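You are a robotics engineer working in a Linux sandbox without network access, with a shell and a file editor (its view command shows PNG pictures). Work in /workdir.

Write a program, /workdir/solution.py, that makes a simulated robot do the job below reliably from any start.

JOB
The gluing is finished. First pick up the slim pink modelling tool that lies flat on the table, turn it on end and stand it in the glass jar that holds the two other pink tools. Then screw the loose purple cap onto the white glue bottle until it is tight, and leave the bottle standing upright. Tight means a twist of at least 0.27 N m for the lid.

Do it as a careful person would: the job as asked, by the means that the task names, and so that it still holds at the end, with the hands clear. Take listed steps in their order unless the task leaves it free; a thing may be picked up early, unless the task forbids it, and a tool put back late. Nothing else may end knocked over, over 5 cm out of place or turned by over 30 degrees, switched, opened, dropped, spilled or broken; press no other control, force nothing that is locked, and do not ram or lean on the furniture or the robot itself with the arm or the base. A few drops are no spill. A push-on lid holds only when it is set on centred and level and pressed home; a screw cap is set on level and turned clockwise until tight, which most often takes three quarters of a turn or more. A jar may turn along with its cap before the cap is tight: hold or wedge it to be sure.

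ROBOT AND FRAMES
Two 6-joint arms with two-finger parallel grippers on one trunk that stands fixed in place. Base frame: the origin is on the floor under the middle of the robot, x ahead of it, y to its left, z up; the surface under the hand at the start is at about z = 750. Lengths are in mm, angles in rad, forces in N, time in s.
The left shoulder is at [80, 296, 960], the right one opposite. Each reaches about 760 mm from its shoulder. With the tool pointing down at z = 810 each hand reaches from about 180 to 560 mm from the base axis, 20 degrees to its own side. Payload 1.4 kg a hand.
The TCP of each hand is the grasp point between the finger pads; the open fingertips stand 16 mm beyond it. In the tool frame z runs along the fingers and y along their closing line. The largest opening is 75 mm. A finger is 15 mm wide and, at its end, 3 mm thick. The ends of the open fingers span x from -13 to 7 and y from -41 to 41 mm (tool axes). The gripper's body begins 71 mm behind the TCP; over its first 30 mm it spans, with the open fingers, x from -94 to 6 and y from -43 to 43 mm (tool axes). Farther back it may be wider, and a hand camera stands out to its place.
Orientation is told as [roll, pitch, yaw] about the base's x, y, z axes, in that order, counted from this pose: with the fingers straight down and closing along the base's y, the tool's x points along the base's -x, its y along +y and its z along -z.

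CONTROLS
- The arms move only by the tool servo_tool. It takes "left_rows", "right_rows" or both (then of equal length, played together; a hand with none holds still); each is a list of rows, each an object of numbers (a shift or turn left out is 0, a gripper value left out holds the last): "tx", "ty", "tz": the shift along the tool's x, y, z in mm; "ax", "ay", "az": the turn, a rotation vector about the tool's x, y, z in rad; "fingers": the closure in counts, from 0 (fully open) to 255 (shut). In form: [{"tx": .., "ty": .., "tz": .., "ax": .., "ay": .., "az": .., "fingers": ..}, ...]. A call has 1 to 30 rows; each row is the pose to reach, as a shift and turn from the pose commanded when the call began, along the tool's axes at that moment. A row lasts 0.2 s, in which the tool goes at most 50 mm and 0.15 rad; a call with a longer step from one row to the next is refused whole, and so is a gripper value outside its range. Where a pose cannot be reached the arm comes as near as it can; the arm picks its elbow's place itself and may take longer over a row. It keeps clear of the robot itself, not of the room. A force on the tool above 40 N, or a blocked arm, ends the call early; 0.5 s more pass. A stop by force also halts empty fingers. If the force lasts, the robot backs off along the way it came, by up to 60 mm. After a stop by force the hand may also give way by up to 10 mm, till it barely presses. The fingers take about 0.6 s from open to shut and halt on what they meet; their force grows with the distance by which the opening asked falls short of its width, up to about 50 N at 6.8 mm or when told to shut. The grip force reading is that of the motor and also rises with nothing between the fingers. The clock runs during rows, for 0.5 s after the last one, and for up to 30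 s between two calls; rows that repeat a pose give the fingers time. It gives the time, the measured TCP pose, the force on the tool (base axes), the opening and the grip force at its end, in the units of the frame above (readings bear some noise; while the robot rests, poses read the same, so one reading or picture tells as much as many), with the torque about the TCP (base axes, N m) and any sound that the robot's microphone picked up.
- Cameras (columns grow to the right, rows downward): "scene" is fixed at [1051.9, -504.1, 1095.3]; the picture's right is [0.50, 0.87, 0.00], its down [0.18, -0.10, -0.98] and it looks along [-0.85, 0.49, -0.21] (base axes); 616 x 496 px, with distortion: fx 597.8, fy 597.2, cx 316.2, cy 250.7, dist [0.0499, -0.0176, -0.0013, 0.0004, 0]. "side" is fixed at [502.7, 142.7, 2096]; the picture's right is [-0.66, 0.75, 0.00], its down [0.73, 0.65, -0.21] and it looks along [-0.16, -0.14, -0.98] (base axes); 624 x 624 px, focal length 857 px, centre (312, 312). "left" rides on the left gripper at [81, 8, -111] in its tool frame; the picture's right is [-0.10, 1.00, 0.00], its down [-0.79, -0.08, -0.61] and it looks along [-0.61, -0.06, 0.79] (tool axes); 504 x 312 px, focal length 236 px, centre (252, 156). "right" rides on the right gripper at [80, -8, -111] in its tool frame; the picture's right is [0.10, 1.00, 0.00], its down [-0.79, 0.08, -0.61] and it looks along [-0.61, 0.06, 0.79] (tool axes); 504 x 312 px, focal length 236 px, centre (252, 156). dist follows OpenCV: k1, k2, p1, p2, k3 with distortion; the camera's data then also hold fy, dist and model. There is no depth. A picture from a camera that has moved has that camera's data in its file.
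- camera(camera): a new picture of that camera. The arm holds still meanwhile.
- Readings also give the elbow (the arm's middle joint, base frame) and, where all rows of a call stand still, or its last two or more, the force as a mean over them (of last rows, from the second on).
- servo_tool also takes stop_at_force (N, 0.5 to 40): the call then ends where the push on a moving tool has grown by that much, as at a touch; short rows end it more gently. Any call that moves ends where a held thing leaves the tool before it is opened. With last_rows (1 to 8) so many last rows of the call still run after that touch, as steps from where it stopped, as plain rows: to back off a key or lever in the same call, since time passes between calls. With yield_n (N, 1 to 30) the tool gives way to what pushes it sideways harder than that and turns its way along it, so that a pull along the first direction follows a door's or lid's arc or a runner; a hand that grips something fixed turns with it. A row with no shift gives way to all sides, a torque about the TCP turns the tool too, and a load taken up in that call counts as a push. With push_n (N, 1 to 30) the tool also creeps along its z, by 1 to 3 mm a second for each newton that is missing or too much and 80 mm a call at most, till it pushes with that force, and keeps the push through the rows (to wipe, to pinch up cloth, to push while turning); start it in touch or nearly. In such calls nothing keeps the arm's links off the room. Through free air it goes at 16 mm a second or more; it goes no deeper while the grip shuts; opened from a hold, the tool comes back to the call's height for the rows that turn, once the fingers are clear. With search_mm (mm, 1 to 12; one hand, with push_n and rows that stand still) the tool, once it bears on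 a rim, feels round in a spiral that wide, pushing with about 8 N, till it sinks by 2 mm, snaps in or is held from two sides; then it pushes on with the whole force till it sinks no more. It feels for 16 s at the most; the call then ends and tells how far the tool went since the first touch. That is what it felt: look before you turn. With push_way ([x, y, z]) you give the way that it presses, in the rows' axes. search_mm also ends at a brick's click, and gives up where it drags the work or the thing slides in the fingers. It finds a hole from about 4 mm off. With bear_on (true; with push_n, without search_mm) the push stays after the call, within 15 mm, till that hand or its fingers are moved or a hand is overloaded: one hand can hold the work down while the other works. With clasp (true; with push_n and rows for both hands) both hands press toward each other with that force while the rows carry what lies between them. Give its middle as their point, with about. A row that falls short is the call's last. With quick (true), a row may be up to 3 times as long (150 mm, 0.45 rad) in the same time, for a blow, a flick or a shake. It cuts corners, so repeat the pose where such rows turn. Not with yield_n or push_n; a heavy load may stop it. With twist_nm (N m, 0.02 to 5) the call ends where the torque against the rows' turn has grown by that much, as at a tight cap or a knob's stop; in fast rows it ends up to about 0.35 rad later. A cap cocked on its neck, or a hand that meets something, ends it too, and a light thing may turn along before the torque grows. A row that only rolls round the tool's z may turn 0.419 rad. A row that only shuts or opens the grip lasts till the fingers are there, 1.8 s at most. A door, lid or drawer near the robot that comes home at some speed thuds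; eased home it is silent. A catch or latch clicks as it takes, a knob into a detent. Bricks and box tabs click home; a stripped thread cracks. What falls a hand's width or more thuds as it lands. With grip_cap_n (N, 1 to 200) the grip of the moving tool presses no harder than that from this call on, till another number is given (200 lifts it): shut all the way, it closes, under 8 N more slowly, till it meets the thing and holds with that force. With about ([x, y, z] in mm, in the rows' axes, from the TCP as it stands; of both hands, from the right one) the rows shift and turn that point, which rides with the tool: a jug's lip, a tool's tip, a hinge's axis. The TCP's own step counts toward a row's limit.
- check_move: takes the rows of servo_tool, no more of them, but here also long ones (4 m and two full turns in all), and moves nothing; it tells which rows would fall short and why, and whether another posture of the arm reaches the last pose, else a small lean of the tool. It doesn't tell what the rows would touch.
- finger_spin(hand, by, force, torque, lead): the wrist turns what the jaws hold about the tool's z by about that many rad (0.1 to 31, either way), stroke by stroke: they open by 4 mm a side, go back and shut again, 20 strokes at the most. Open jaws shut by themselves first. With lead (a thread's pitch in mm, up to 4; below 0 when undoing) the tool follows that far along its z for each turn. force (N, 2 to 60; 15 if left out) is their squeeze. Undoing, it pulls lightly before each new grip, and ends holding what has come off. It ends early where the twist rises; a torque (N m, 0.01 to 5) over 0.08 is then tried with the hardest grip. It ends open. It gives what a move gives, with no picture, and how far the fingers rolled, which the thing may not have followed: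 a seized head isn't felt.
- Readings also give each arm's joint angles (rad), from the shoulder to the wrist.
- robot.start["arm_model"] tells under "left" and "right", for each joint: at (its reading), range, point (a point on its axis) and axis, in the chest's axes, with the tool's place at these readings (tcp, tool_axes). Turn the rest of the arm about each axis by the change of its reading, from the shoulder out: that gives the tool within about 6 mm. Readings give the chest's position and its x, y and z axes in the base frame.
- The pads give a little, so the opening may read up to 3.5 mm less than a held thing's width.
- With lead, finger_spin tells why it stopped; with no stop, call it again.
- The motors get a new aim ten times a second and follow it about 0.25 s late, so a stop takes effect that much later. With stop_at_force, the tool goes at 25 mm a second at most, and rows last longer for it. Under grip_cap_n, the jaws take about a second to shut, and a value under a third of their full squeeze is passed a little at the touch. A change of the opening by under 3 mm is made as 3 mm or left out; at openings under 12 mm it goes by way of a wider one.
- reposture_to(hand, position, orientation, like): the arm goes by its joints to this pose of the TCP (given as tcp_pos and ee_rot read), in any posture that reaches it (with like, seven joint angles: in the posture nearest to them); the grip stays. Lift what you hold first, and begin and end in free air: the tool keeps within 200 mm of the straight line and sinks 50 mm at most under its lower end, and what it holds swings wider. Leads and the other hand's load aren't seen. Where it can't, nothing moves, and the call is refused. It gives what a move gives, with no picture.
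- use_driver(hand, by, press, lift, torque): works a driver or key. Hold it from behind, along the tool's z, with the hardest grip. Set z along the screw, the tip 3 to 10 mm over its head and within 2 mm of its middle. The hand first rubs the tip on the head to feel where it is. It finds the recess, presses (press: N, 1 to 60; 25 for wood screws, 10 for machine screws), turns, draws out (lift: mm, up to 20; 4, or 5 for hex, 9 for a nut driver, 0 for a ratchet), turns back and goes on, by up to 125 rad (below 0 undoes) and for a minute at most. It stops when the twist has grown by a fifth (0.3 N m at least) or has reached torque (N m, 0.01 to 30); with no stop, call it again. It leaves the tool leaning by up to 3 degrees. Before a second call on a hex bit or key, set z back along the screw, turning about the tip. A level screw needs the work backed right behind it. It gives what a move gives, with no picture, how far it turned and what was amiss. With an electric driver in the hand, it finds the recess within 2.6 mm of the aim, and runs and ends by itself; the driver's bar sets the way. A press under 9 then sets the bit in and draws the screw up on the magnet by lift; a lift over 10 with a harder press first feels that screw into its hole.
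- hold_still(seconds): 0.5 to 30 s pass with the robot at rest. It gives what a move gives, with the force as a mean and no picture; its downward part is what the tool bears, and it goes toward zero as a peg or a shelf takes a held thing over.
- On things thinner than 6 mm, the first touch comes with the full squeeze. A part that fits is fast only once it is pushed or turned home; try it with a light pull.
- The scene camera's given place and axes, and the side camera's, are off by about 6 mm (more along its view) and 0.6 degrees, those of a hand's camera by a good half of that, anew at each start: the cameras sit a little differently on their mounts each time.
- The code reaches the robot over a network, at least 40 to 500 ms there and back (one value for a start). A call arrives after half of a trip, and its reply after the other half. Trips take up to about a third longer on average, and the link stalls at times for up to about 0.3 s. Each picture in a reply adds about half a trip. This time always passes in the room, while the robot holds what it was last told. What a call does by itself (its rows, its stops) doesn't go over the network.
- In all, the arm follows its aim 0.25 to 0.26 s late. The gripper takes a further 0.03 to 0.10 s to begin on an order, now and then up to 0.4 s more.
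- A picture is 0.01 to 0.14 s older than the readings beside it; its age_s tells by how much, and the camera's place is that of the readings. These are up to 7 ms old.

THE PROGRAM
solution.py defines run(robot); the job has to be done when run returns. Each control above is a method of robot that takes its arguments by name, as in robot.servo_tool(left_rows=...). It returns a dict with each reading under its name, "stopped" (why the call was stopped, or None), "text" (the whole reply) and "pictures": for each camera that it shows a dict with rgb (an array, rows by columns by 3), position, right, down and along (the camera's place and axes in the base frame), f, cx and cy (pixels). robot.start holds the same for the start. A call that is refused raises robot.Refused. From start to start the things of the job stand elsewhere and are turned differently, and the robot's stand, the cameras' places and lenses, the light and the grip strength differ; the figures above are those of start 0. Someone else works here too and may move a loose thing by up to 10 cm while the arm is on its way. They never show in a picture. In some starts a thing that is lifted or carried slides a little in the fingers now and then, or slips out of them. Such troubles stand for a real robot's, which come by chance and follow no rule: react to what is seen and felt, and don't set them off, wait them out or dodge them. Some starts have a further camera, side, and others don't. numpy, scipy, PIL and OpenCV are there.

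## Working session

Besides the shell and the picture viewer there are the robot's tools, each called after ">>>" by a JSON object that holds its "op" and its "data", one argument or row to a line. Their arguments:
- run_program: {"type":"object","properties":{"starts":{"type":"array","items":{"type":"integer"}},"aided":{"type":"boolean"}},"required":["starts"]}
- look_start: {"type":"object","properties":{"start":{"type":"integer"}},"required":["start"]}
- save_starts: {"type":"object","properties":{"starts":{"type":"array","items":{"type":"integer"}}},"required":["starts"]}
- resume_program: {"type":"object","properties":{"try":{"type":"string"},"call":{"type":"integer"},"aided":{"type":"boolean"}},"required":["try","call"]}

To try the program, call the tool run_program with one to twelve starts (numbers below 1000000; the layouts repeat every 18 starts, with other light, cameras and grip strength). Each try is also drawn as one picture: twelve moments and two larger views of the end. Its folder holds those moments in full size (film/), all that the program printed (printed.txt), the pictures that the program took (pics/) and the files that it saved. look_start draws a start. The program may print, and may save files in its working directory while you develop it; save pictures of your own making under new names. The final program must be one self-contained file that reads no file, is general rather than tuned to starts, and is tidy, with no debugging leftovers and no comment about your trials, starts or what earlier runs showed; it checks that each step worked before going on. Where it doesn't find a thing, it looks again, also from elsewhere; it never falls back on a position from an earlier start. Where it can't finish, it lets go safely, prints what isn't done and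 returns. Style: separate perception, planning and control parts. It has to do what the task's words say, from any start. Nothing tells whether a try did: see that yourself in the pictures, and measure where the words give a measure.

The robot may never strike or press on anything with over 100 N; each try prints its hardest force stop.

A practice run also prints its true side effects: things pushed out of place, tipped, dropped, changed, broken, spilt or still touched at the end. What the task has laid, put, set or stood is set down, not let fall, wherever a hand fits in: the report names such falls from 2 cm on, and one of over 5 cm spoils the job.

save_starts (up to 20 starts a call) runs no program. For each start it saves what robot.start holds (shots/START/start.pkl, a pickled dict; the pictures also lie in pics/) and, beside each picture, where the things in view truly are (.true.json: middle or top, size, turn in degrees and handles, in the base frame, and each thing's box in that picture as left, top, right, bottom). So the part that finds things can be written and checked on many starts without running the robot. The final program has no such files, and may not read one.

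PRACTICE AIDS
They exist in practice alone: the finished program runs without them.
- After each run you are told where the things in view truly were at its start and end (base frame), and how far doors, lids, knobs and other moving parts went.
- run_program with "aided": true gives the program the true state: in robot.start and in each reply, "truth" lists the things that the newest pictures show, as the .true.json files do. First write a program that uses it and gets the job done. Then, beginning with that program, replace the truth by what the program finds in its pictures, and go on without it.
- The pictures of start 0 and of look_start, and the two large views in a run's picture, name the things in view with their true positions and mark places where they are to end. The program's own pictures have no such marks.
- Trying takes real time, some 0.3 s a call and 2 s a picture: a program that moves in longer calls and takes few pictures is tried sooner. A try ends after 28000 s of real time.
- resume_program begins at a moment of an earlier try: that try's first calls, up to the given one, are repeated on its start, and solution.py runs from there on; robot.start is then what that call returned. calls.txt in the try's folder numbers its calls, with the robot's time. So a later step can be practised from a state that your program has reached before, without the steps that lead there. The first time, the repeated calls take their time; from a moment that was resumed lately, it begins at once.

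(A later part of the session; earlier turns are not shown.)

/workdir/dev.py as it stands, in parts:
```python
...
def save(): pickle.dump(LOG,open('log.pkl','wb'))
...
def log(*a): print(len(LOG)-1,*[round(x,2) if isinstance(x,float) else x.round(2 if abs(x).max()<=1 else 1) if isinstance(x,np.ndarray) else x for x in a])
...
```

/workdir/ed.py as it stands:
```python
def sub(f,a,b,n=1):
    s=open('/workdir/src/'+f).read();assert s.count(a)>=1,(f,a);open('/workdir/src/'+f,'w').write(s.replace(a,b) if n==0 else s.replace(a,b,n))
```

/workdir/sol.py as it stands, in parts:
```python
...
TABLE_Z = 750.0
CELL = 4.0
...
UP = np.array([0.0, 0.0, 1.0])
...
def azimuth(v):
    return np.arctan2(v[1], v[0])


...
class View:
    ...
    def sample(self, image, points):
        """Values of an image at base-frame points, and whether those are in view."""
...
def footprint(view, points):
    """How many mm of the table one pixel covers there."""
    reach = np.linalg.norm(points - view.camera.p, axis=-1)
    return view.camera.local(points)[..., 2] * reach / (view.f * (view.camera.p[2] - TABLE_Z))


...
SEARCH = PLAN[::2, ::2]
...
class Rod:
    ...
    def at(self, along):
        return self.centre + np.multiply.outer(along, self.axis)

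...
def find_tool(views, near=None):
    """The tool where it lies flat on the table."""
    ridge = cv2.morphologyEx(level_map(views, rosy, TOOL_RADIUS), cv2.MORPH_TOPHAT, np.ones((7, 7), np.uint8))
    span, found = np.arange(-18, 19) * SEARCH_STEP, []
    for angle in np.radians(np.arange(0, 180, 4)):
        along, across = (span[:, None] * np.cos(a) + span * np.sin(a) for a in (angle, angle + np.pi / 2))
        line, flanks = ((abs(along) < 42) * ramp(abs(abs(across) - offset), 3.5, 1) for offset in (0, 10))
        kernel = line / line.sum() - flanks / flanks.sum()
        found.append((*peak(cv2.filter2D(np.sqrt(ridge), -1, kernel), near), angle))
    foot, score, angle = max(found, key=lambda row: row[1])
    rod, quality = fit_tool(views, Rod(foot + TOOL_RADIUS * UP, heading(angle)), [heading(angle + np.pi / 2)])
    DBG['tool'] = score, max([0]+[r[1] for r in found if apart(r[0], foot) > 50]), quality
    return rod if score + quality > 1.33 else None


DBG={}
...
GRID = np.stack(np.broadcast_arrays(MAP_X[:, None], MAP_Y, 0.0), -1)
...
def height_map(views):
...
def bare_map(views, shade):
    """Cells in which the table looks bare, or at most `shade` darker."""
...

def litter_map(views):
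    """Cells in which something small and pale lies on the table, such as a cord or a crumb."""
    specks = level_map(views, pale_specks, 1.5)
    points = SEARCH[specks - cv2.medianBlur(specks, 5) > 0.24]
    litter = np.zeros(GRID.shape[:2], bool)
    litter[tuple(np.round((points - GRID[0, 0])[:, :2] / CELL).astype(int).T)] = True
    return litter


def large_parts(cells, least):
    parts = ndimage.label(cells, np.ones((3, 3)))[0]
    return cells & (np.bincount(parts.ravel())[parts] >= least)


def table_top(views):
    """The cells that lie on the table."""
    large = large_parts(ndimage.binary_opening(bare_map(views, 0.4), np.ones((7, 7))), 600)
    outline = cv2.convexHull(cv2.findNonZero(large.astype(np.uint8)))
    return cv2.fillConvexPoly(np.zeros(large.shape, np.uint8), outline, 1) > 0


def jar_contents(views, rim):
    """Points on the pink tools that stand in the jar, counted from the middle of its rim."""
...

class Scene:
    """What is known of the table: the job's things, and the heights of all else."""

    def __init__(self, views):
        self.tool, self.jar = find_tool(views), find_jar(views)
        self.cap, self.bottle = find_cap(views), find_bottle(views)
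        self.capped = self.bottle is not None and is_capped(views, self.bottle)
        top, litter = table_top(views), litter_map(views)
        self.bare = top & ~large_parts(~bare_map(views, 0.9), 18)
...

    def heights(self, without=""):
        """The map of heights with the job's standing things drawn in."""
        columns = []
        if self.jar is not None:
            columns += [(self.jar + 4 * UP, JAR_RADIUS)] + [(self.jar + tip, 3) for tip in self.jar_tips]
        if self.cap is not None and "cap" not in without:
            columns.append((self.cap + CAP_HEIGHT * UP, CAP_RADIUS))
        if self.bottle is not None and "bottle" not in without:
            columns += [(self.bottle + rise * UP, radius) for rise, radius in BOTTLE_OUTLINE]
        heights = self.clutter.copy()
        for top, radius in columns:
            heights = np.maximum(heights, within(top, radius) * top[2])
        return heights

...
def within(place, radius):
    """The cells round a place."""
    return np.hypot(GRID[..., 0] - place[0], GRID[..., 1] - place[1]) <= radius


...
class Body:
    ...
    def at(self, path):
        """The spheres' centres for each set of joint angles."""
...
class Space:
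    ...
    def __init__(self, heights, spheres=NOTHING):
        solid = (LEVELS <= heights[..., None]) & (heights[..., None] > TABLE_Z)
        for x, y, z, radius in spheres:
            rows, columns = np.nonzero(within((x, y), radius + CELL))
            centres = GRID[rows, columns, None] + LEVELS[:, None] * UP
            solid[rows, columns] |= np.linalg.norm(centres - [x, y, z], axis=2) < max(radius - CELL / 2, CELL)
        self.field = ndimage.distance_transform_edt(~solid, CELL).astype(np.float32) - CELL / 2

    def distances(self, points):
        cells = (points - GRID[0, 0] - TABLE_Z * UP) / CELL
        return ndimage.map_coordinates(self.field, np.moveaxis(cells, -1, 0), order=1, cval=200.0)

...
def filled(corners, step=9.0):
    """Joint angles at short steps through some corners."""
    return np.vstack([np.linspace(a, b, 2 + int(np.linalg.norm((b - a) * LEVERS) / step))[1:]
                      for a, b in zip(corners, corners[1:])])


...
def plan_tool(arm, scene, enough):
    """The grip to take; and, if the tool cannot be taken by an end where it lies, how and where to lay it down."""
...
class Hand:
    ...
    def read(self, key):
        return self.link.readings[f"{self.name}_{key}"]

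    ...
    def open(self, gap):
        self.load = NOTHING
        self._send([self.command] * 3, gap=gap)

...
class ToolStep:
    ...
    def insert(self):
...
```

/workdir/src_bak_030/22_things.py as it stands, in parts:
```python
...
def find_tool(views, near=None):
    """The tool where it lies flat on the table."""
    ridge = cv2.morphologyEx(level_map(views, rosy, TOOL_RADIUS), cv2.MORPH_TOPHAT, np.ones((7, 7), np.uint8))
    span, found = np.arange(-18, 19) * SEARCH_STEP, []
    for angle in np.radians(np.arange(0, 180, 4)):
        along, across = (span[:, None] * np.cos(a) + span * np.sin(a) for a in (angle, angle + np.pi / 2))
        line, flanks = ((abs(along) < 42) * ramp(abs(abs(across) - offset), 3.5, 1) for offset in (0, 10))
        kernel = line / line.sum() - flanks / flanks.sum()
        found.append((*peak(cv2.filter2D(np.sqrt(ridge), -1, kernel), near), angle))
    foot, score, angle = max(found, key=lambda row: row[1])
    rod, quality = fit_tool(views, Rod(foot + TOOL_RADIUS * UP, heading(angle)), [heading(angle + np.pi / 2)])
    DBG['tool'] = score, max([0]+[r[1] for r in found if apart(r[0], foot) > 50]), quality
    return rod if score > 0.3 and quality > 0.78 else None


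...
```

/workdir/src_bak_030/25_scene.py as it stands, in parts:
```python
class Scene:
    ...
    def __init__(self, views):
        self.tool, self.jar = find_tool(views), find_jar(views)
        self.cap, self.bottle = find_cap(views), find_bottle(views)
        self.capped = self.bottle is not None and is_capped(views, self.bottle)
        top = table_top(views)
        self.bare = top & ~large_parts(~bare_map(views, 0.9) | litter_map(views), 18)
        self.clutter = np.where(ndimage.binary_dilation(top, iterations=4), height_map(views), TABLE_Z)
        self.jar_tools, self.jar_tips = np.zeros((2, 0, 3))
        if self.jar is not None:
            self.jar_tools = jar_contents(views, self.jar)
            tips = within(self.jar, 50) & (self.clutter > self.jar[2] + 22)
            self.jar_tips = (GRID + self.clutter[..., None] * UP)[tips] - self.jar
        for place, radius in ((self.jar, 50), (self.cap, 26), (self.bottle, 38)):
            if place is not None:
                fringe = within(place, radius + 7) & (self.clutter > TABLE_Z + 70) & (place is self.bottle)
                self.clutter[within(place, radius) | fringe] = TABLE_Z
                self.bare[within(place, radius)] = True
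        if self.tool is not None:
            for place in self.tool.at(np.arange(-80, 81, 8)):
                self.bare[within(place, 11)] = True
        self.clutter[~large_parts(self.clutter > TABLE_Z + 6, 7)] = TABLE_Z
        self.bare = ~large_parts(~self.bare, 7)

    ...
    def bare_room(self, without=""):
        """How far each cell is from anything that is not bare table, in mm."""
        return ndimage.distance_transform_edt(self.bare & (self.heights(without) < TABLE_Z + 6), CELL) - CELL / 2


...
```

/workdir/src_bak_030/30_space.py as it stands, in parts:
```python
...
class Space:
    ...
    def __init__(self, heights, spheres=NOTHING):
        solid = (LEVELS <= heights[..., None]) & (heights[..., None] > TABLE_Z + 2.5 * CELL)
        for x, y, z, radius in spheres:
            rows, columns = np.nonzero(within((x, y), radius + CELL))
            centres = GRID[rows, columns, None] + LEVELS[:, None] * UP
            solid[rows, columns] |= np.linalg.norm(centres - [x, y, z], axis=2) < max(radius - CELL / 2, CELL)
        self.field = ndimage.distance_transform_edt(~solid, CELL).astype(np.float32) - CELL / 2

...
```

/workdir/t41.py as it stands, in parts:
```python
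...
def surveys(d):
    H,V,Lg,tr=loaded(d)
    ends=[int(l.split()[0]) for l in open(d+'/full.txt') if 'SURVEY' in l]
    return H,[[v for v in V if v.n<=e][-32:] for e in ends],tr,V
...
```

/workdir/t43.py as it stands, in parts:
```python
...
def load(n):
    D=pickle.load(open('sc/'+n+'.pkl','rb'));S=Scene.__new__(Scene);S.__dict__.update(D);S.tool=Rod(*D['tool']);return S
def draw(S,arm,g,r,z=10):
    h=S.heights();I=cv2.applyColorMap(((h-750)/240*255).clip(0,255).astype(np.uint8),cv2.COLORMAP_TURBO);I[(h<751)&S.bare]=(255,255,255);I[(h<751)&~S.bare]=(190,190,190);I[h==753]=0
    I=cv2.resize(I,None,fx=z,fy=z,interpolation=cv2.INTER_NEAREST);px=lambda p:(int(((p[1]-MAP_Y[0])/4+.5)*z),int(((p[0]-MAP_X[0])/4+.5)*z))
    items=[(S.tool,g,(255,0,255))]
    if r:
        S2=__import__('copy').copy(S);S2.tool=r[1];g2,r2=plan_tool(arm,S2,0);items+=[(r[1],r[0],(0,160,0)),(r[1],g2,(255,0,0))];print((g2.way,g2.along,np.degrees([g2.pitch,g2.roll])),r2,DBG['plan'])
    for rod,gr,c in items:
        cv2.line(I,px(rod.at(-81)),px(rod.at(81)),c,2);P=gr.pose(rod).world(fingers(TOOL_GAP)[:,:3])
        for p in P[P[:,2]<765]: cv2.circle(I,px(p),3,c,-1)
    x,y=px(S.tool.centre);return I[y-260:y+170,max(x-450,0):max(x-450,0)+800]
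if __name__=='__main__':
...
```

View /workdir/v/a.png

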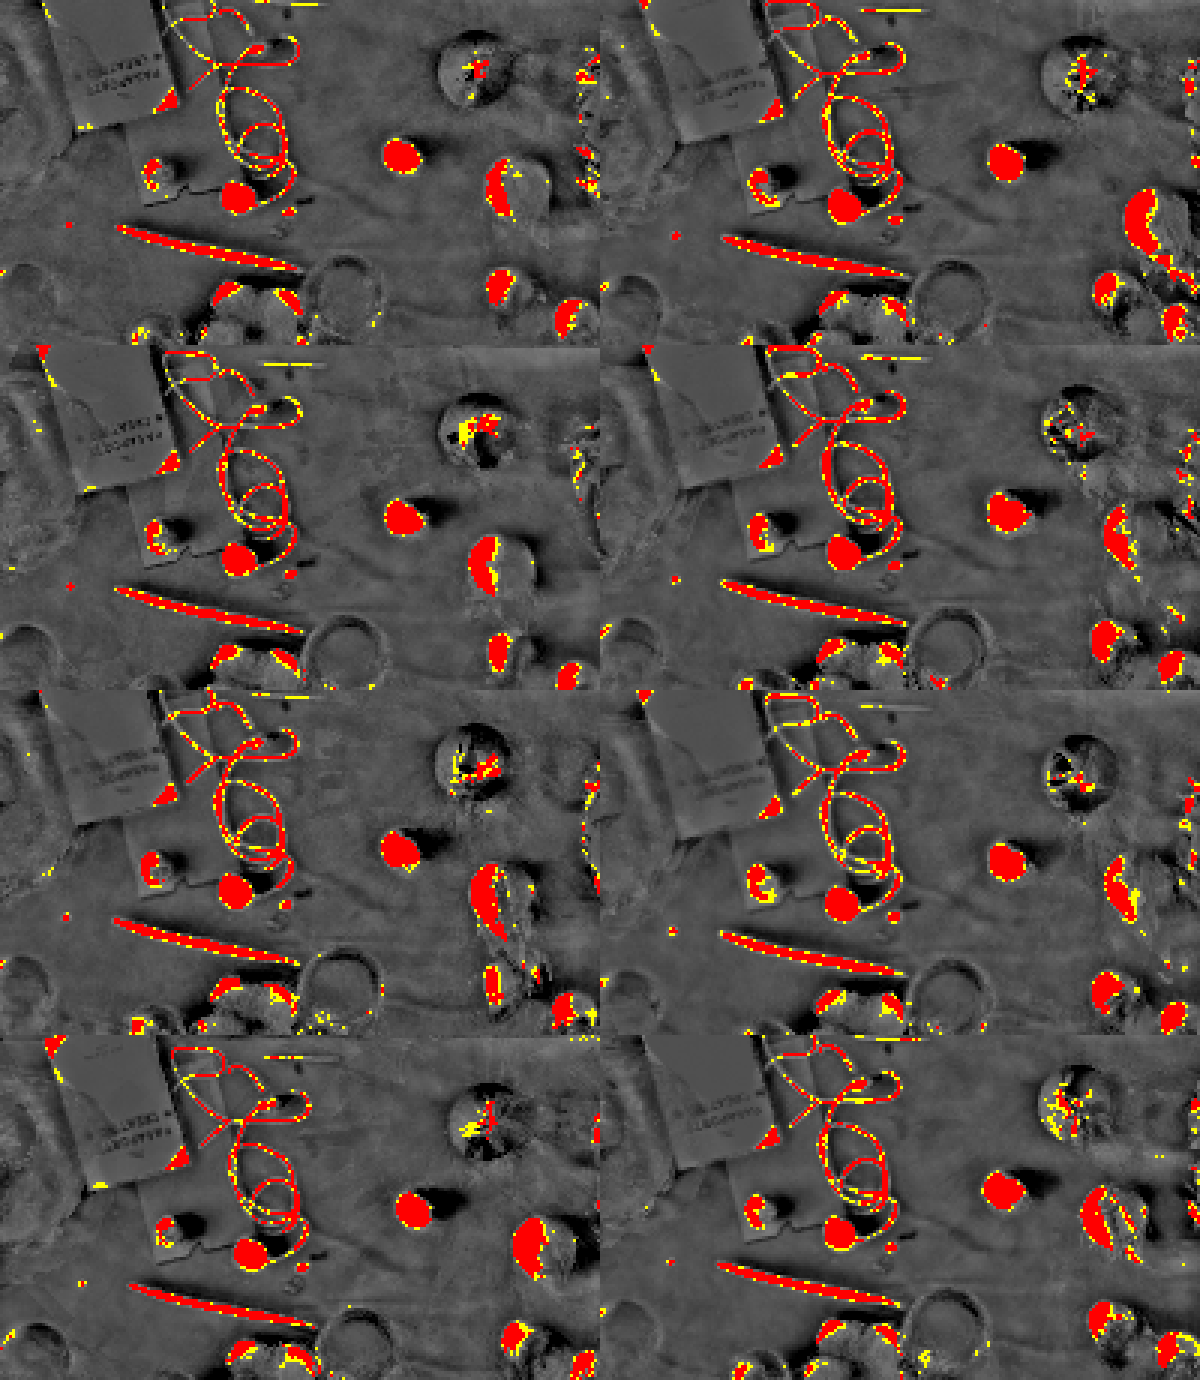

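```bash
cd /workdir && cp src_bak_030/{22_things,23_heights,25_scene,30_space}.py src/ && cat > /tmp/edit.py <<'EOF'
import sys;sys.path.insert(0,'/workdir')
from ed import sub
s=open('src/23_heights.py').read();a=s.index('def litter_map');b=s.index('def large_parts')
open('src/23_heights.py','w').write(s[:a]+'''def pale_map(views):
    """Cells in which something small and pale lies on the table, such as a cord, a bead or a crumb."""
    samples = [view.sample(np.float32(view.tint @ [-0.33, 0.67, 1]), SEARCH) for view in views]
    hidden = [~seen | (footprint(view, SEARCH) > 3) for view, (_, seen) in zip(views, samples)]
    blue = np.ma.median(np.ma.array([values for values, _ in samples], mask=hidden), 0).filled(0)
    points = SEARCH[blue - ndimage.median_filter(blue, 17) > 0.2]
    pale = np.zeros(GRID.shape[:2], bool)
    pale[tuple(np.round((points - GRID[0, 0])[:, :2] / CELL).astype(int).T)] = True
    return pale


def litter_map(views):
    """Cells in which anything lies on the table; a small patch with nothing pale about it is only a stain."""
    pale, strange = pale_map(views), ~bare_map(views, 0.9)
    return ndimage.binary_propagation(pale | large_parts(strange, 18), np.ones((3, 3)), pale | strange)


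'''+s[b:])
s=open('src/25_scene.py').read();a=s.index('        top = table_top');b=s.index('    def heights')
open('src/25_scene.py','w').write(s[:a]+'''        self.top = table_top(views)
        heights = np.where(ndimage.binary_dilation(self.top, iterations=4), height_map(views), TABLE_Z)
        self.jar_tools, self.jar_tips = np.zeros((2, 0, 3))
        if self.jar is not None:
            self.jar_tools = jar_contents(views, self.jar)
            tips = within(self.jar, 50) & (heights > self.jar[2] + 22)
            self.jar_tips = (GRID + heights[..., None] * UP)[tips] - self.jar
        litter = litter_map(views) & self.top
        for place, radius in ((self.jar, 50), (self.cap, 26), (self.bottle, 38)):
            if place is not None:
                fringe = within(place, radius + 7) & (heights > TABLE_Z + 70) & (place is self.bottle)
                heights[within(place, radius) | fringe] = TABLE_Z
                litter &= ~within(place, radius)
        if self.tool is not None:
            for place in self.tool.at(np.arange(-82, 83, 4)):
                litter &= ~within(place, 10)
        raised = large_parts(heights > TABLE_Z + 6, 7) & (heights > TABLE_Z + 10)
        self.clutter = np.where(raised, heights, TABLE_Z + LITTER_HEIGHT * ndimage.grey_closing(litter, 3))

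'''+s[b:])
sub('25_scene.py','class Scene:','''LITTER_HEIGHT = 12.0        # taken for whatever is too low or too plain for stereo


class Scene:''')
sub('25_scene.py','self.bare & (self.heights(without) < TABLE_Z + 6)','self.top & (self.heights(without) <= TABLE_Z)')
sub('30_space.py','(heights[..., None] > TABLE_Z + 2.5 * CELL)','(heights[..., None] > TABLE_Z)')
sub('30_space.py','cells = (points - GRID[0, 0] - TABLE_Z * UP) / CELL\n        return','cells = np.maximum((points - GRID[0, 0] - TABLE_Z * UP) / CELL, [-1, -1, 0])\n        return')
sub('22_things.py','return rod if score > 0.3 and quality > 0.78 else None','return rod if score + quality > 1.33 else None')
EOF
python3 /tmp/edit.py; sh build.sh
sed -i 's/I\[(h<751)&S.bare\]=(255,255,255);I\[(h<751)&~S.bare\]=(190,190,190);I\[h==753\]=0/I[h<751]=(255,255,255);I[h==762]=120/' t43.py
cat > t42.py <<'E'
from t41 import *
import sol
os.makedirs('sc',exist_ok=True);os.makedirs('hm',exist_ok=True)
ds=sorted(glob.glob('runs/030_*')+glob.glob('runs/029_*')+glob.glob('runs/027_*'))[int(sys.argv[1])::2]
HM=sol.height_map
for d in ds:
    H,SV,tr,V=surveys(d);f='hm/'+d[5:]+'.npy'
    if not os.path.exists(f): np.save(f,HM(SV[0]))
    sol.height_map=lambda v:np.load(f)
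    S=Scene(SV[0]);pickle.dump(dict(S.__dict__,tool=(S.tool.centre,S.tool.axis)),open('sc/'+d[5:]+'.pkl','wb'))
    g,r=plan_tool(H['right'].arm,S,6)
    print(d[5:],np.array(DBG['plan']).round(1),g and (g.way,g.along,round(np.degrees(g.pitch)),round(np.degrees(g.roll))),r and (*(r[1].centre-S.tool.centre)[:2].round().tolist(),round(np.degrees(azimuth(r[1].axis)-azimuth(S.tool.axis)))),flush=True)
E
(OMP_NUM_THREADS=1 python3 t42.py 0 > /tmp/o0 2>&1 & OMP_NUM_THREADS=1 python3 t42.py 1 > /tmp/o1 2>&1; wait; cat /tmp/o0 /tmp/o1 | sed 's/  */ /g')
```

```text
027_start21 [-16.2 6.4 4.8 7.6 6.7] (1, -36, 20, -6) (-10.0, 30.0, 10)
027_start23 [-1.1 1. 0.5 4.8 1.3] (1, -30, 20, -6) (-20.0, -70.0, 0)
027_start26 [-26.4 5.2 4.2 5.6 4.1] (1, -18, 10, -12) (-20.0, -80.0, 0)
027_start33 [-0.7 2.6 1.3 8.8 5.1] (1, -36, 10, -6) (-10.0, 0.0, 0)
029_start100 [-17.5 0.4 -0.5 7.6 3.7] (1, -36, 20, -6) (-10.0, 30.0, 10)
029_start102 [0.1 4.2 2.6 7.1 9.7] (1, -18, 20, -6) (-20.0, -70.0, 0)
029_start104 [-32.6 3.6 1.7 8.8 12. ] (1, -36, 10, -6) (-80.0, 100.0, -90)
029_start106 [-27.1 4.7 3.4 5. 6.1] (1, -24, 10, -12) (-20.0, -70.0, 0)
029_start108 [-18.6 6.1 4.3 8.8 8.5] (1, -36, 10, -6) (-10.0, 20.0, 10)
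029_start112 [-5.7 2.3 0.6 8.8 12. ] (1, -36, 10, -6) (-100.0, 100.0, -90)
030_start105 [0.7 7.2 5.4 8.6 7.4] (1, -24, 10, -6) (-20.0, -70.0, 0)
030_start111 [-3.5 5.6 4.5 6.5 4.3] (1, -18, 20, -12) (-20.0, -80.0, 0)
030_start115 [-2.8 5.9 5. 6.7 4.5] (1, -36, 20, -6) (-10.0, 30.0, 10)
030_start117 [-29.6 5. 3.6 6.2 6.1] (1, -24, 10, -12) (-20.0, -70.0, 0)
027_start22 [-4.5 3.5 1.7 8.8 12. ] (1, -36, 10, -6) (-70.0, 90.0, -90)
027_start25 [1.3 3. 1.5 8.8 7.5] (1, -36, 10, -6) (-10.0, 0.0, 0)
027_start28 [-17.5 3.6 2.2 4.7 10.5] (1, -12, 20, -6) (-20.0, -70.0, 0)
027_start8 [-24.2 5.8 4.3 7.9 5.9] (1, -24, 20, -6) (-20.0, -70.0, 0)
029_start101 [-37.4 6.8 4.9 9. 8.6] (1, -24, 10, -6) (-20.0, -70.0, 0)
029_start103 [-32.1 6.8 5.1 8.4 7.1] (1, -24, 10, -6) (-20.0, -70.0, 0)
029_start105 [-2. 2.6 1.2 7.6 8.3] (1, -36, 20, -6) (-10.0, -10.0, 0)
029_start107 [-12.1 6.7 5.1 7.6 6.2] (1, -36, 20, -6) (-10.0, 30.0, 10)
029_start109 [-24.5 3.4 1.5 8.8 12. ] (1, -36, 10, -6) (-90.0, 100.0, -80)
029_start113 [-2.8 -1.9 -2.4 0.2 8.7] (1, -18, 10, -6) (-10.0, 0.0, 0)
030_start110 [-22.5 3.6 1.7 8.8 12. ] (1, -36, 10, -6) (-80.0, 100.0, -90)
030_start114 [-22.8 7.4 6. 5.8 7.7] (1, -24, 10, -12) (-20.0, -70.0, 0)
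030_start116 [-26.4 4.7 3.4 6.3 6.3] (1, -24, 10, -12) (-20.0, -70.0, 0)
030_start118 [-18.6 5.4 3.9 7.1 7.1] (1, -24, 10, -6) (-20.0, -70.0, 0)
```

```bash
cd /workdir && sed -i 's/def draw(S,arm,g,r,z=10)/def draw(S,arm,g,r,z=7)/; s/return I\[y-260:y+170,max(x-450,0):max(x-450,0)+800\]/return I[y-260:y+130,max(x-300,0):max(x-300,0)+700]/' t43.py && OMP_NUM_THREADS=1 python3 t43.py 027_start21 027_start23 029_start100 029_start112 029_start113 030_start117
```

```text
(-1, 36.0, array([-3., 12.])) None (np.float64(6.510173169774465), np.float64(6.510173169774465))
(1, 36.0, array([ -9., -12.])) None (np.float64(3.939961968529655), np.float64(3.939961968529655))
(-1, 36.0, array([-9.,  6.])) None (6.555147647857666, 6.555147647857666)
(-1, 36.0, array([-14., -12.])) None (np.float64(10.5), np.float64(10.5))
(-1, 36.0, array([-9., 12.])) None (0.4186166524887085, 0.4186166524887085)
(1, 36.0, array([ -9., -12.])) None (6.867101669311523, 6.867101669311523)
```

View /workdir/v/a.png

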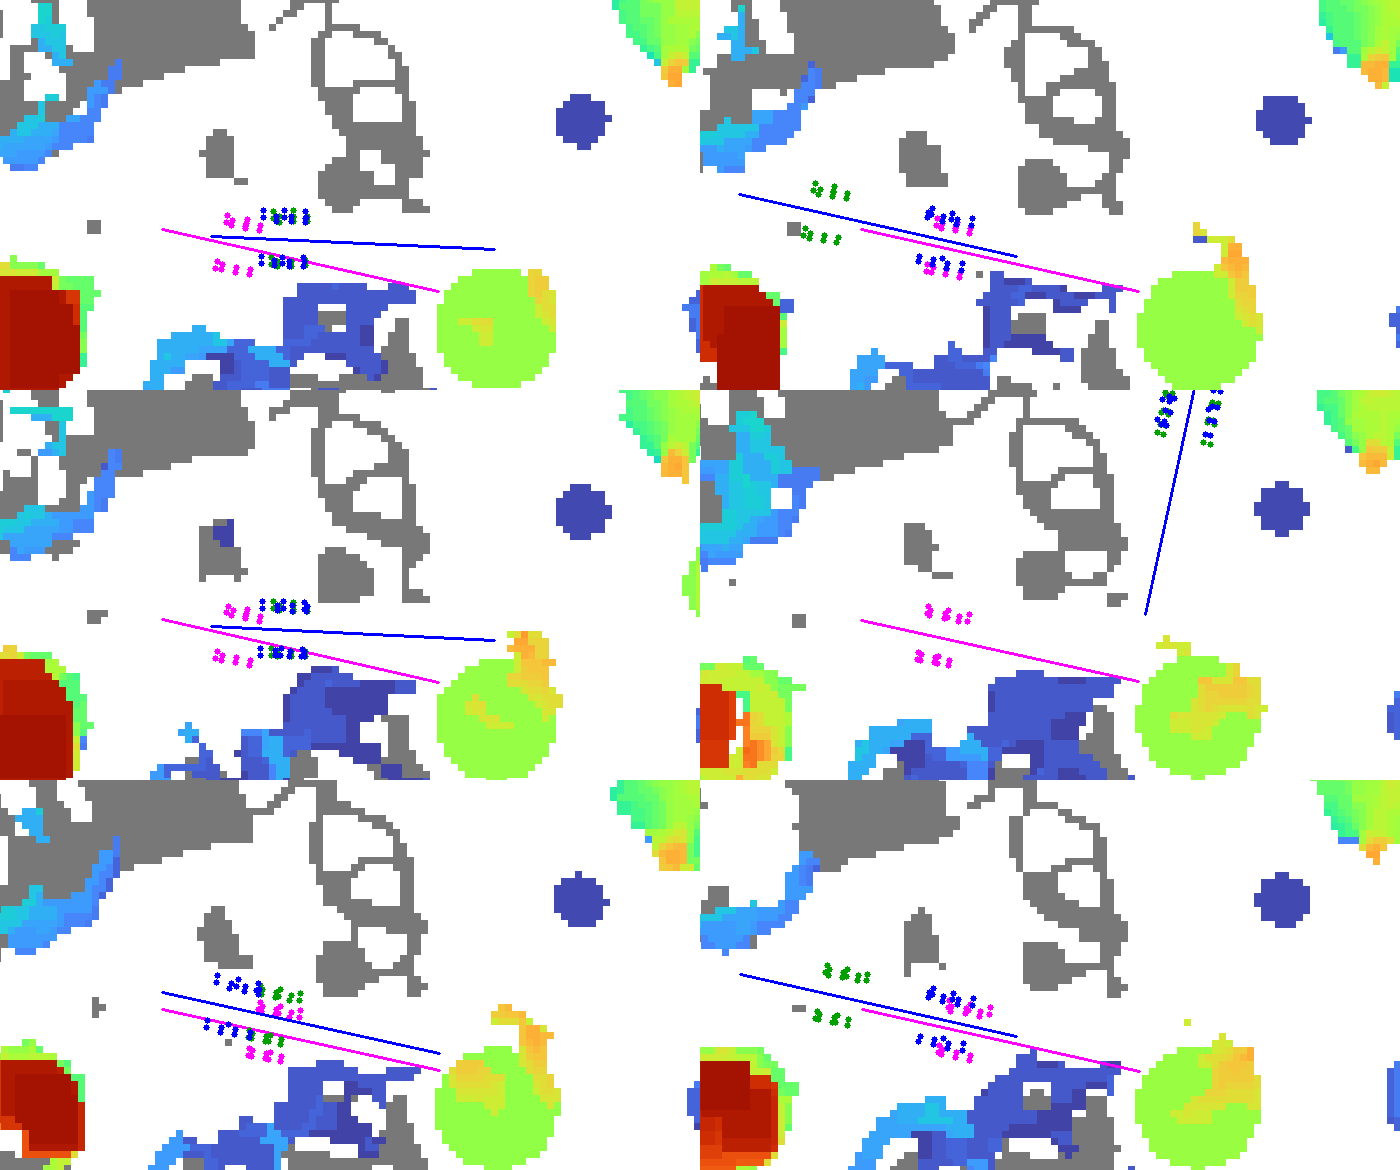

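```bash
cd /workdir && cat t25.py; OMP_NUM_THREADS=1 python3 t25.py 029 | cut -c1-260 | head -40; OMP_NUM_THREADS=1 python3 t25.py 030 | cut -c1-260 | head; OMP_NUM_THREADS=1 python3 t25.py 027 | cut -c1-260 | head -20; grep -h " plan " runs/024_*/full.txt | head -20
```

```text
import pickle,numpy as np,glob,sys,os
for d in sorted(sum([glob.glob('runs/%s_start*'%a) for a in sys.argv[1:]],[])):
    if not os.path.exists(d+'/log.pkl'): continue
    L=pickle.load(open(d+'/log.pkl','rb'));last={};ev=[];held={'left':0,'right':0}
    for i,(k,kw,r) in enumerate(L):
        if r.get('stopped') and 'held thing' in r['stopped']: ev.append('SLIP@%d(%s z%d)'%(i,r['stopped'][17:23],r[('left' if 'left hand' in r['stopped'] else 'right')+'_tcp_pos'][2]))
        for t in r.get('truth',[]):
            n=t['name']
            if n=='lid': n+=str(t['size'][2])
            if n in('paint brush',) or 'cord' in n: continue
            p=np.array(t.get('centre',t.get('top')))
            if n in last and np.linalg.norm(p-last[n][1])>12 and abs(p[2]-last[n][1][2])<3 and (n not in('spoon modelling tool','glue bottle') and not (n.startswith('lid18') and p[2]>800) or i<80): ev.append('%s %d->%d %s'%(n,last[n][0],i,(p-last[n][1]).round()))
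            last[n]=(i,p)
    print(d[5:],ev[:6])
029_start100 []
029_start101 []
029_start102 []
029_start103 ['SLIP@78((right z802)', 'SLIP@176((right z800)', 'SLIP@436((left  z923)', 'SLIP@682((left  z924)']
029_start104 ['SLIP@277((left  z925)']
029_start105 ['SLIP@82((right z841)']
029_start106 ['SLIP@78((right z778)']
029_start107 []
029_start108 ['SLIP@254((left  z933)']
029_start109 ['spoon modelling tool 77->78 [-19. -78.   0.]']
029_start112 []
029_start113 ['SLIP@83((right z802)']
030_start105 ['SLIP@82((right z828)']
030_start110 []
030_start111 []
030_start114 []
030_start115 ['white clay crumb 100->101 [91. -3.  0.]']
030_start116 []
030_start117 []
030_start118 []
027_start21 ['SLIP@79((right z812)']
027_start22 ['SLIP@80((right z823)', 'SLIP@421((left  z940)', 'SLIP@509((left  z936)']
027_start23 ['SLIP@424((left  z930)']
027_start25 []
027_start26 ['spoon modelling tool 78->79 [-20. -79.   1.]']
027_start28 []
027_start33 ['spoon modelling tool 78->79 [-20. -77.   1.]']
027_start8 []
68 plan [-29.8   9.   30. ] [  1. -36.  30.   0.] [ 150. -140.    0.]
89 plan [12. 12. 30.] [ -1.  36. -14.   0.] None
164 plan [12. 12. 30.] [ -1.  36. -14.   0.] None
68 plan [-29.7  10.9  40. ] [  1. -36.   0. -12.] [-20. -70.   0.]
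90 plan [ 8.6  8.6 40. ] [  1.  36.  -3. -12.] None
68 plan [-0.2  7.  30. ] [  1. -36.   0. -12.] [-20. -80.   0.]
83 plan [ 5.4  5.4 30. ] [  1.  36.  -9. -12.] None
178 plan [11.7 11.7 30. ] [ 1. 36. -3.  0.] None
275 plan [11.3 11.3 30. ] [ 1. 36. -3.  0.] None
68 plan [-4.6  7.2 30. ] [  1. -30.   0. -12.] [-20. -80.   0.]
87 plan [10.2 10.2 30. ] [ 1. 36. -9. -6.] None
```

```bash
cd /workdir && python3 - <<'E'
import pickle,glob,numpy as np,re
L=pickle.load(open('runs/030_start115/log.pkl','rb'))
for n in list(range(84,104)):
    k,kw,r=L[n];print(n,k[:5],r.get('right_finger_gap'),[(t['name'][:5],t['centre'],t.get('yaw')) for t in r.get('truth',[]) if t['name'] in('spoon modelling tool','white clay crumb')])
print('swing at closing (dx dy dyaw), laid vs planned')
for d in sorted(glob.glob('runs/029_*')+glob.glob('runs/030_*')):
    L=pickle.load(open(d+'/log.pkl','rb'));T=open(d+'/full.txt').read();out=[]
    def tool(n):
        for t in L[n][2].get('truth',[]):
            if t['name']=='spoon modelling tool': return np.r_[t['centre'][:2],t['yaw']]
    for m in re.finditer(r'(\d+) closed',T):
        n=int(m[1]);a,b=tool(n-1),tool(n)
        if a is not None and b is not None: out.append((b-a).round().astype(int).tolist())
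    print(d[5:],out,end='; ')
E
sed -n 85,129p src/36_toolplans.py >/dev/null; cat src/36_toolplans.py | sed -n 76,129p
```

```text
84 servo 8.0 [('spoon', [481.0, -182.0, 771.0], 88.0)]
85 servo 8.0 [('spoon', [477.0, -182.0, 771.0], 87.0)]
86 servo 8.0 [('spoon', [476.0, -183.0, 754.0], 88.0)]
87 servo 8.0 [('spoon', [477.0, -182.0, 754.0], 88.0)]
88 servo 22.0 [('spoon', [477.0, -182.0, 754.0], 88.0)]
89 servo 22.0 [('spoon', [477.0, -182.0, 754.0], 88.0)]
90 servo 22.0 [('spoon', [477.0, -182.0, 754.0], 88.0)]
91 camer None [('spoon', [477.0, -182.0, 754.0], 88.0), ('white', [483.0, -220.0, 751.0], 114.0)]
92 servo 22.0 [('spoon', [477.0, -182.0, 754.0], 88.0), ('white', [483.0, -220.0, 751.0], 114.0)]
93 servo 22.0 [('spoon', [477.0, -182.0, 754.0], 88.0), ('white', [483.0, -220.0, 751.0], 114.0)]
94 camer None [('spoon', [477.0, -182.0, 754.0], 88.0), ('white', [483.0, -220.0, 751.0], 114.0)]
95 servo 22.0 [('spoon', [477.0, -182.0, 754.0], 88.0), ('white', [483.0, -220.0, 751.0], 114.0)]
96 servo 22.0 [('spoon', [477.0, -182.0, 754.0], 88.0), ('white', [483.0, -220.0, 751.0], 114.0)]
97 servo 22.0 [('spoon', [477.0, -182.0, 754.0], 88.0), ('white', [483.0, -220.0, 751.0], 114.0)]
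98 servo 22.0 [('spoon', [477.0, -182.0, 754.0], 88.0), ('white', [483.0, -220.0, 751.0], 114.0)]
99 servo 22.0 [('spoon', [477.0, -182.0, 754.0], 88.0), ('white', [483.0, -220.0, 751.0], 114.0)]
100 servo 22.0 [('spoon', [477.0, -182.0, 754.0], 88.0), ('white', [483.0, -220.0, 751.0], 114.0)]
101 servo 7.2 [('spoon', [481.0, -182.0, 755.0], 88.0), ('white', [574.0, -223.0, 751.0], 46.0)]
102 servo 7.2 [('spoon', [476.0, -185.0, 794.0], 88.0), ('white', [574.0, -223.0, 751.0], 46.0)]
103 servo 7.2 [('spoon', [527.0, -2.0, 1003.0], -121.0)]
swing at closing (dx dy dyaw), laid vs planned
029_start100 [[0, 0, 1], [2, -1, 0]]; 029_start101 [[1, 1, 1], [4, -1, 0]]; 029_start102 [[0, 1, 0], [2, -1, -2]]; 029_start103 [[-1, 1, 0], [2, 0, 1], [1, 0, 0], [-2, -1, 1]]; 029_start104 [[0, 1, 0], [-3, 1, 0]]; 029_start105 [[1, 0, 0], [4, -1, 0], [3, -1, 0]]; 029_start106 [[1, 0, 3], [4, -2, 0]]; 029_start107 [[1, 1, 1], [-2, 1, 0]]; 029_start108 [[-2, 1, 0], [3, -1, 0]]; 029_start109 [[1, 0, 0], [-1, 0, 0]]; 029_start112 [[-2, 1, 0], [-1, -1, 1]]; 029_start113 [[0, 2, 0], [-3, 0, 2], [-2, 0, 0]]; 030_start105 [[-2, 1, 0], [-1, -1, 0], [-2, -1, 2]]; 030_start110 [[0, 2, 1], [-2, 0, 0]]; 030_start111 [[-2, 1, 0], [2, 0, 0]]; 030_start114 [[1, 1, 0], [-2, 0, 0]]; 030_start115 [[0, 1, 0], [4, 0, 0]]; 030_start116 [[0, 2, -1], [1, 0, -1]]; 030_start117 [[-1, 2, 0], [-1, -1, 1]]; 030_start118 [[-1, 1, 0], [-1, 0, -1]];     return pair[0]


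def end_grips(arm, space, scene):
    """Grips near either end of the tool, each with what it costs at the jar."""
    grips, slot = [], jar_slot(scene)
    for pitch in (-14, -9, -3, 3):
        held = ToolGrip(1, TOOL_END_GRIP, pitch, 0).held(scene.tool)
        cost = max(AMPLE + 6 - plan_insertion(arm, space, scene, held, slot)[0], 0)
        grips += [(cost + abs(roll) / 8, ToolGrip(way, TOOL_END_GRIP, pitch, roll))
                  for way, roll in product((1, -1), (0, -6, 6, -12, 12)) if cost < 25]
    least = min((cost for cost, _ in grips), default=0)
    return [(cost - least, grip) for cost, grip in grips]


def laying_places(scene):
    """Bare places for the tool, each with the effort of getting it there."""
    bare, rod, places = scene.bare_room(), scene.tool, []
    for x, y, swing in product(*[np.arange(-150, 151, 10)] * 2, np.radians(np.arange(-90, 91, 10))):
        place = Rod(rod.centre + [x, y, 0], heading(azimuth(rod.axis) + swing))
        if read_map(bare, place.centre[None])[0] > 5:
            spare = read_map(bare, place.at(np.linspace(-82, 82, 21))).min()
            if spare > 5:
                places.append((np.hypot(x, y) / 40 + max(np.hypot(x, y) - 110, 0) / 20 + 3 * abs(swing) + max(12 - spare, 0) / 2, place))
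    return sorted(places, key=first)[:700]


def plan_tool(arm, scene, enough):
    """The grip to take; and, if the tool cannot be taken by an end where it lies, how and where to lay it down."""
    space, body = Space(scene.heights()), Body(arm, TOOL_GAP)
    ends = end_grips(arm, space, scene)

    def rate(grips, rod):
        return [(min(grip.room(body, space, rod), AMPLE) - cost, grip) for cost, grip in grips]

    def best(grips, rod):
        return max(rate(grips, rod), key=first, default=(-999.0, None))

    plans = [(*best(ends, scene.tool), None)]
    if plans[0][0] < enough:
        grips = [(abs(along) / 25 + abs(pitch) / 8 + roll ** 2 / 75, ToolGrip(way, along, pitch, roll)) for way, along, pitch, roll
                 in product((1, -1), range(-36, 25, 6), (-10, 0, 10, 20, 30, 45), (0, -6, 6, -12, 12, -20, 20, -28, 28))]
        takes = sorted(rate(grips, scene.tool), key=first)[-25:]
        places = [(best(ends, place)[0] - effort - max(apart(place.centre, arm.chain.base) - 500, 0) / 15, place)
                  for effort, place in laying_places(scene)]
        for (worth, place), (taking, grip) in product(sorted(places, key=first)[-40:], takes):
            laying, lay = best([(abs(roll) / 8, ToolGrip(grip.way, grip.along, np.degrees(grip.pitch), roll))
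                                for roll in (0, -6, 6, -12, 12)], place)
            marks = [worth, taking, laying]
            plans.append((min(marks) + np.mean(marks) / 4, grip, (lay, place)))
            DBG[id(plans[-1][2])] = marks
    worth, grip, relay = max(plans, key=first)
    DBG['plan'] = plans[0][0], worth, *DBG.get(id(relay),[])
    return (grip, relay) if worth > -4 else (None, None)
```

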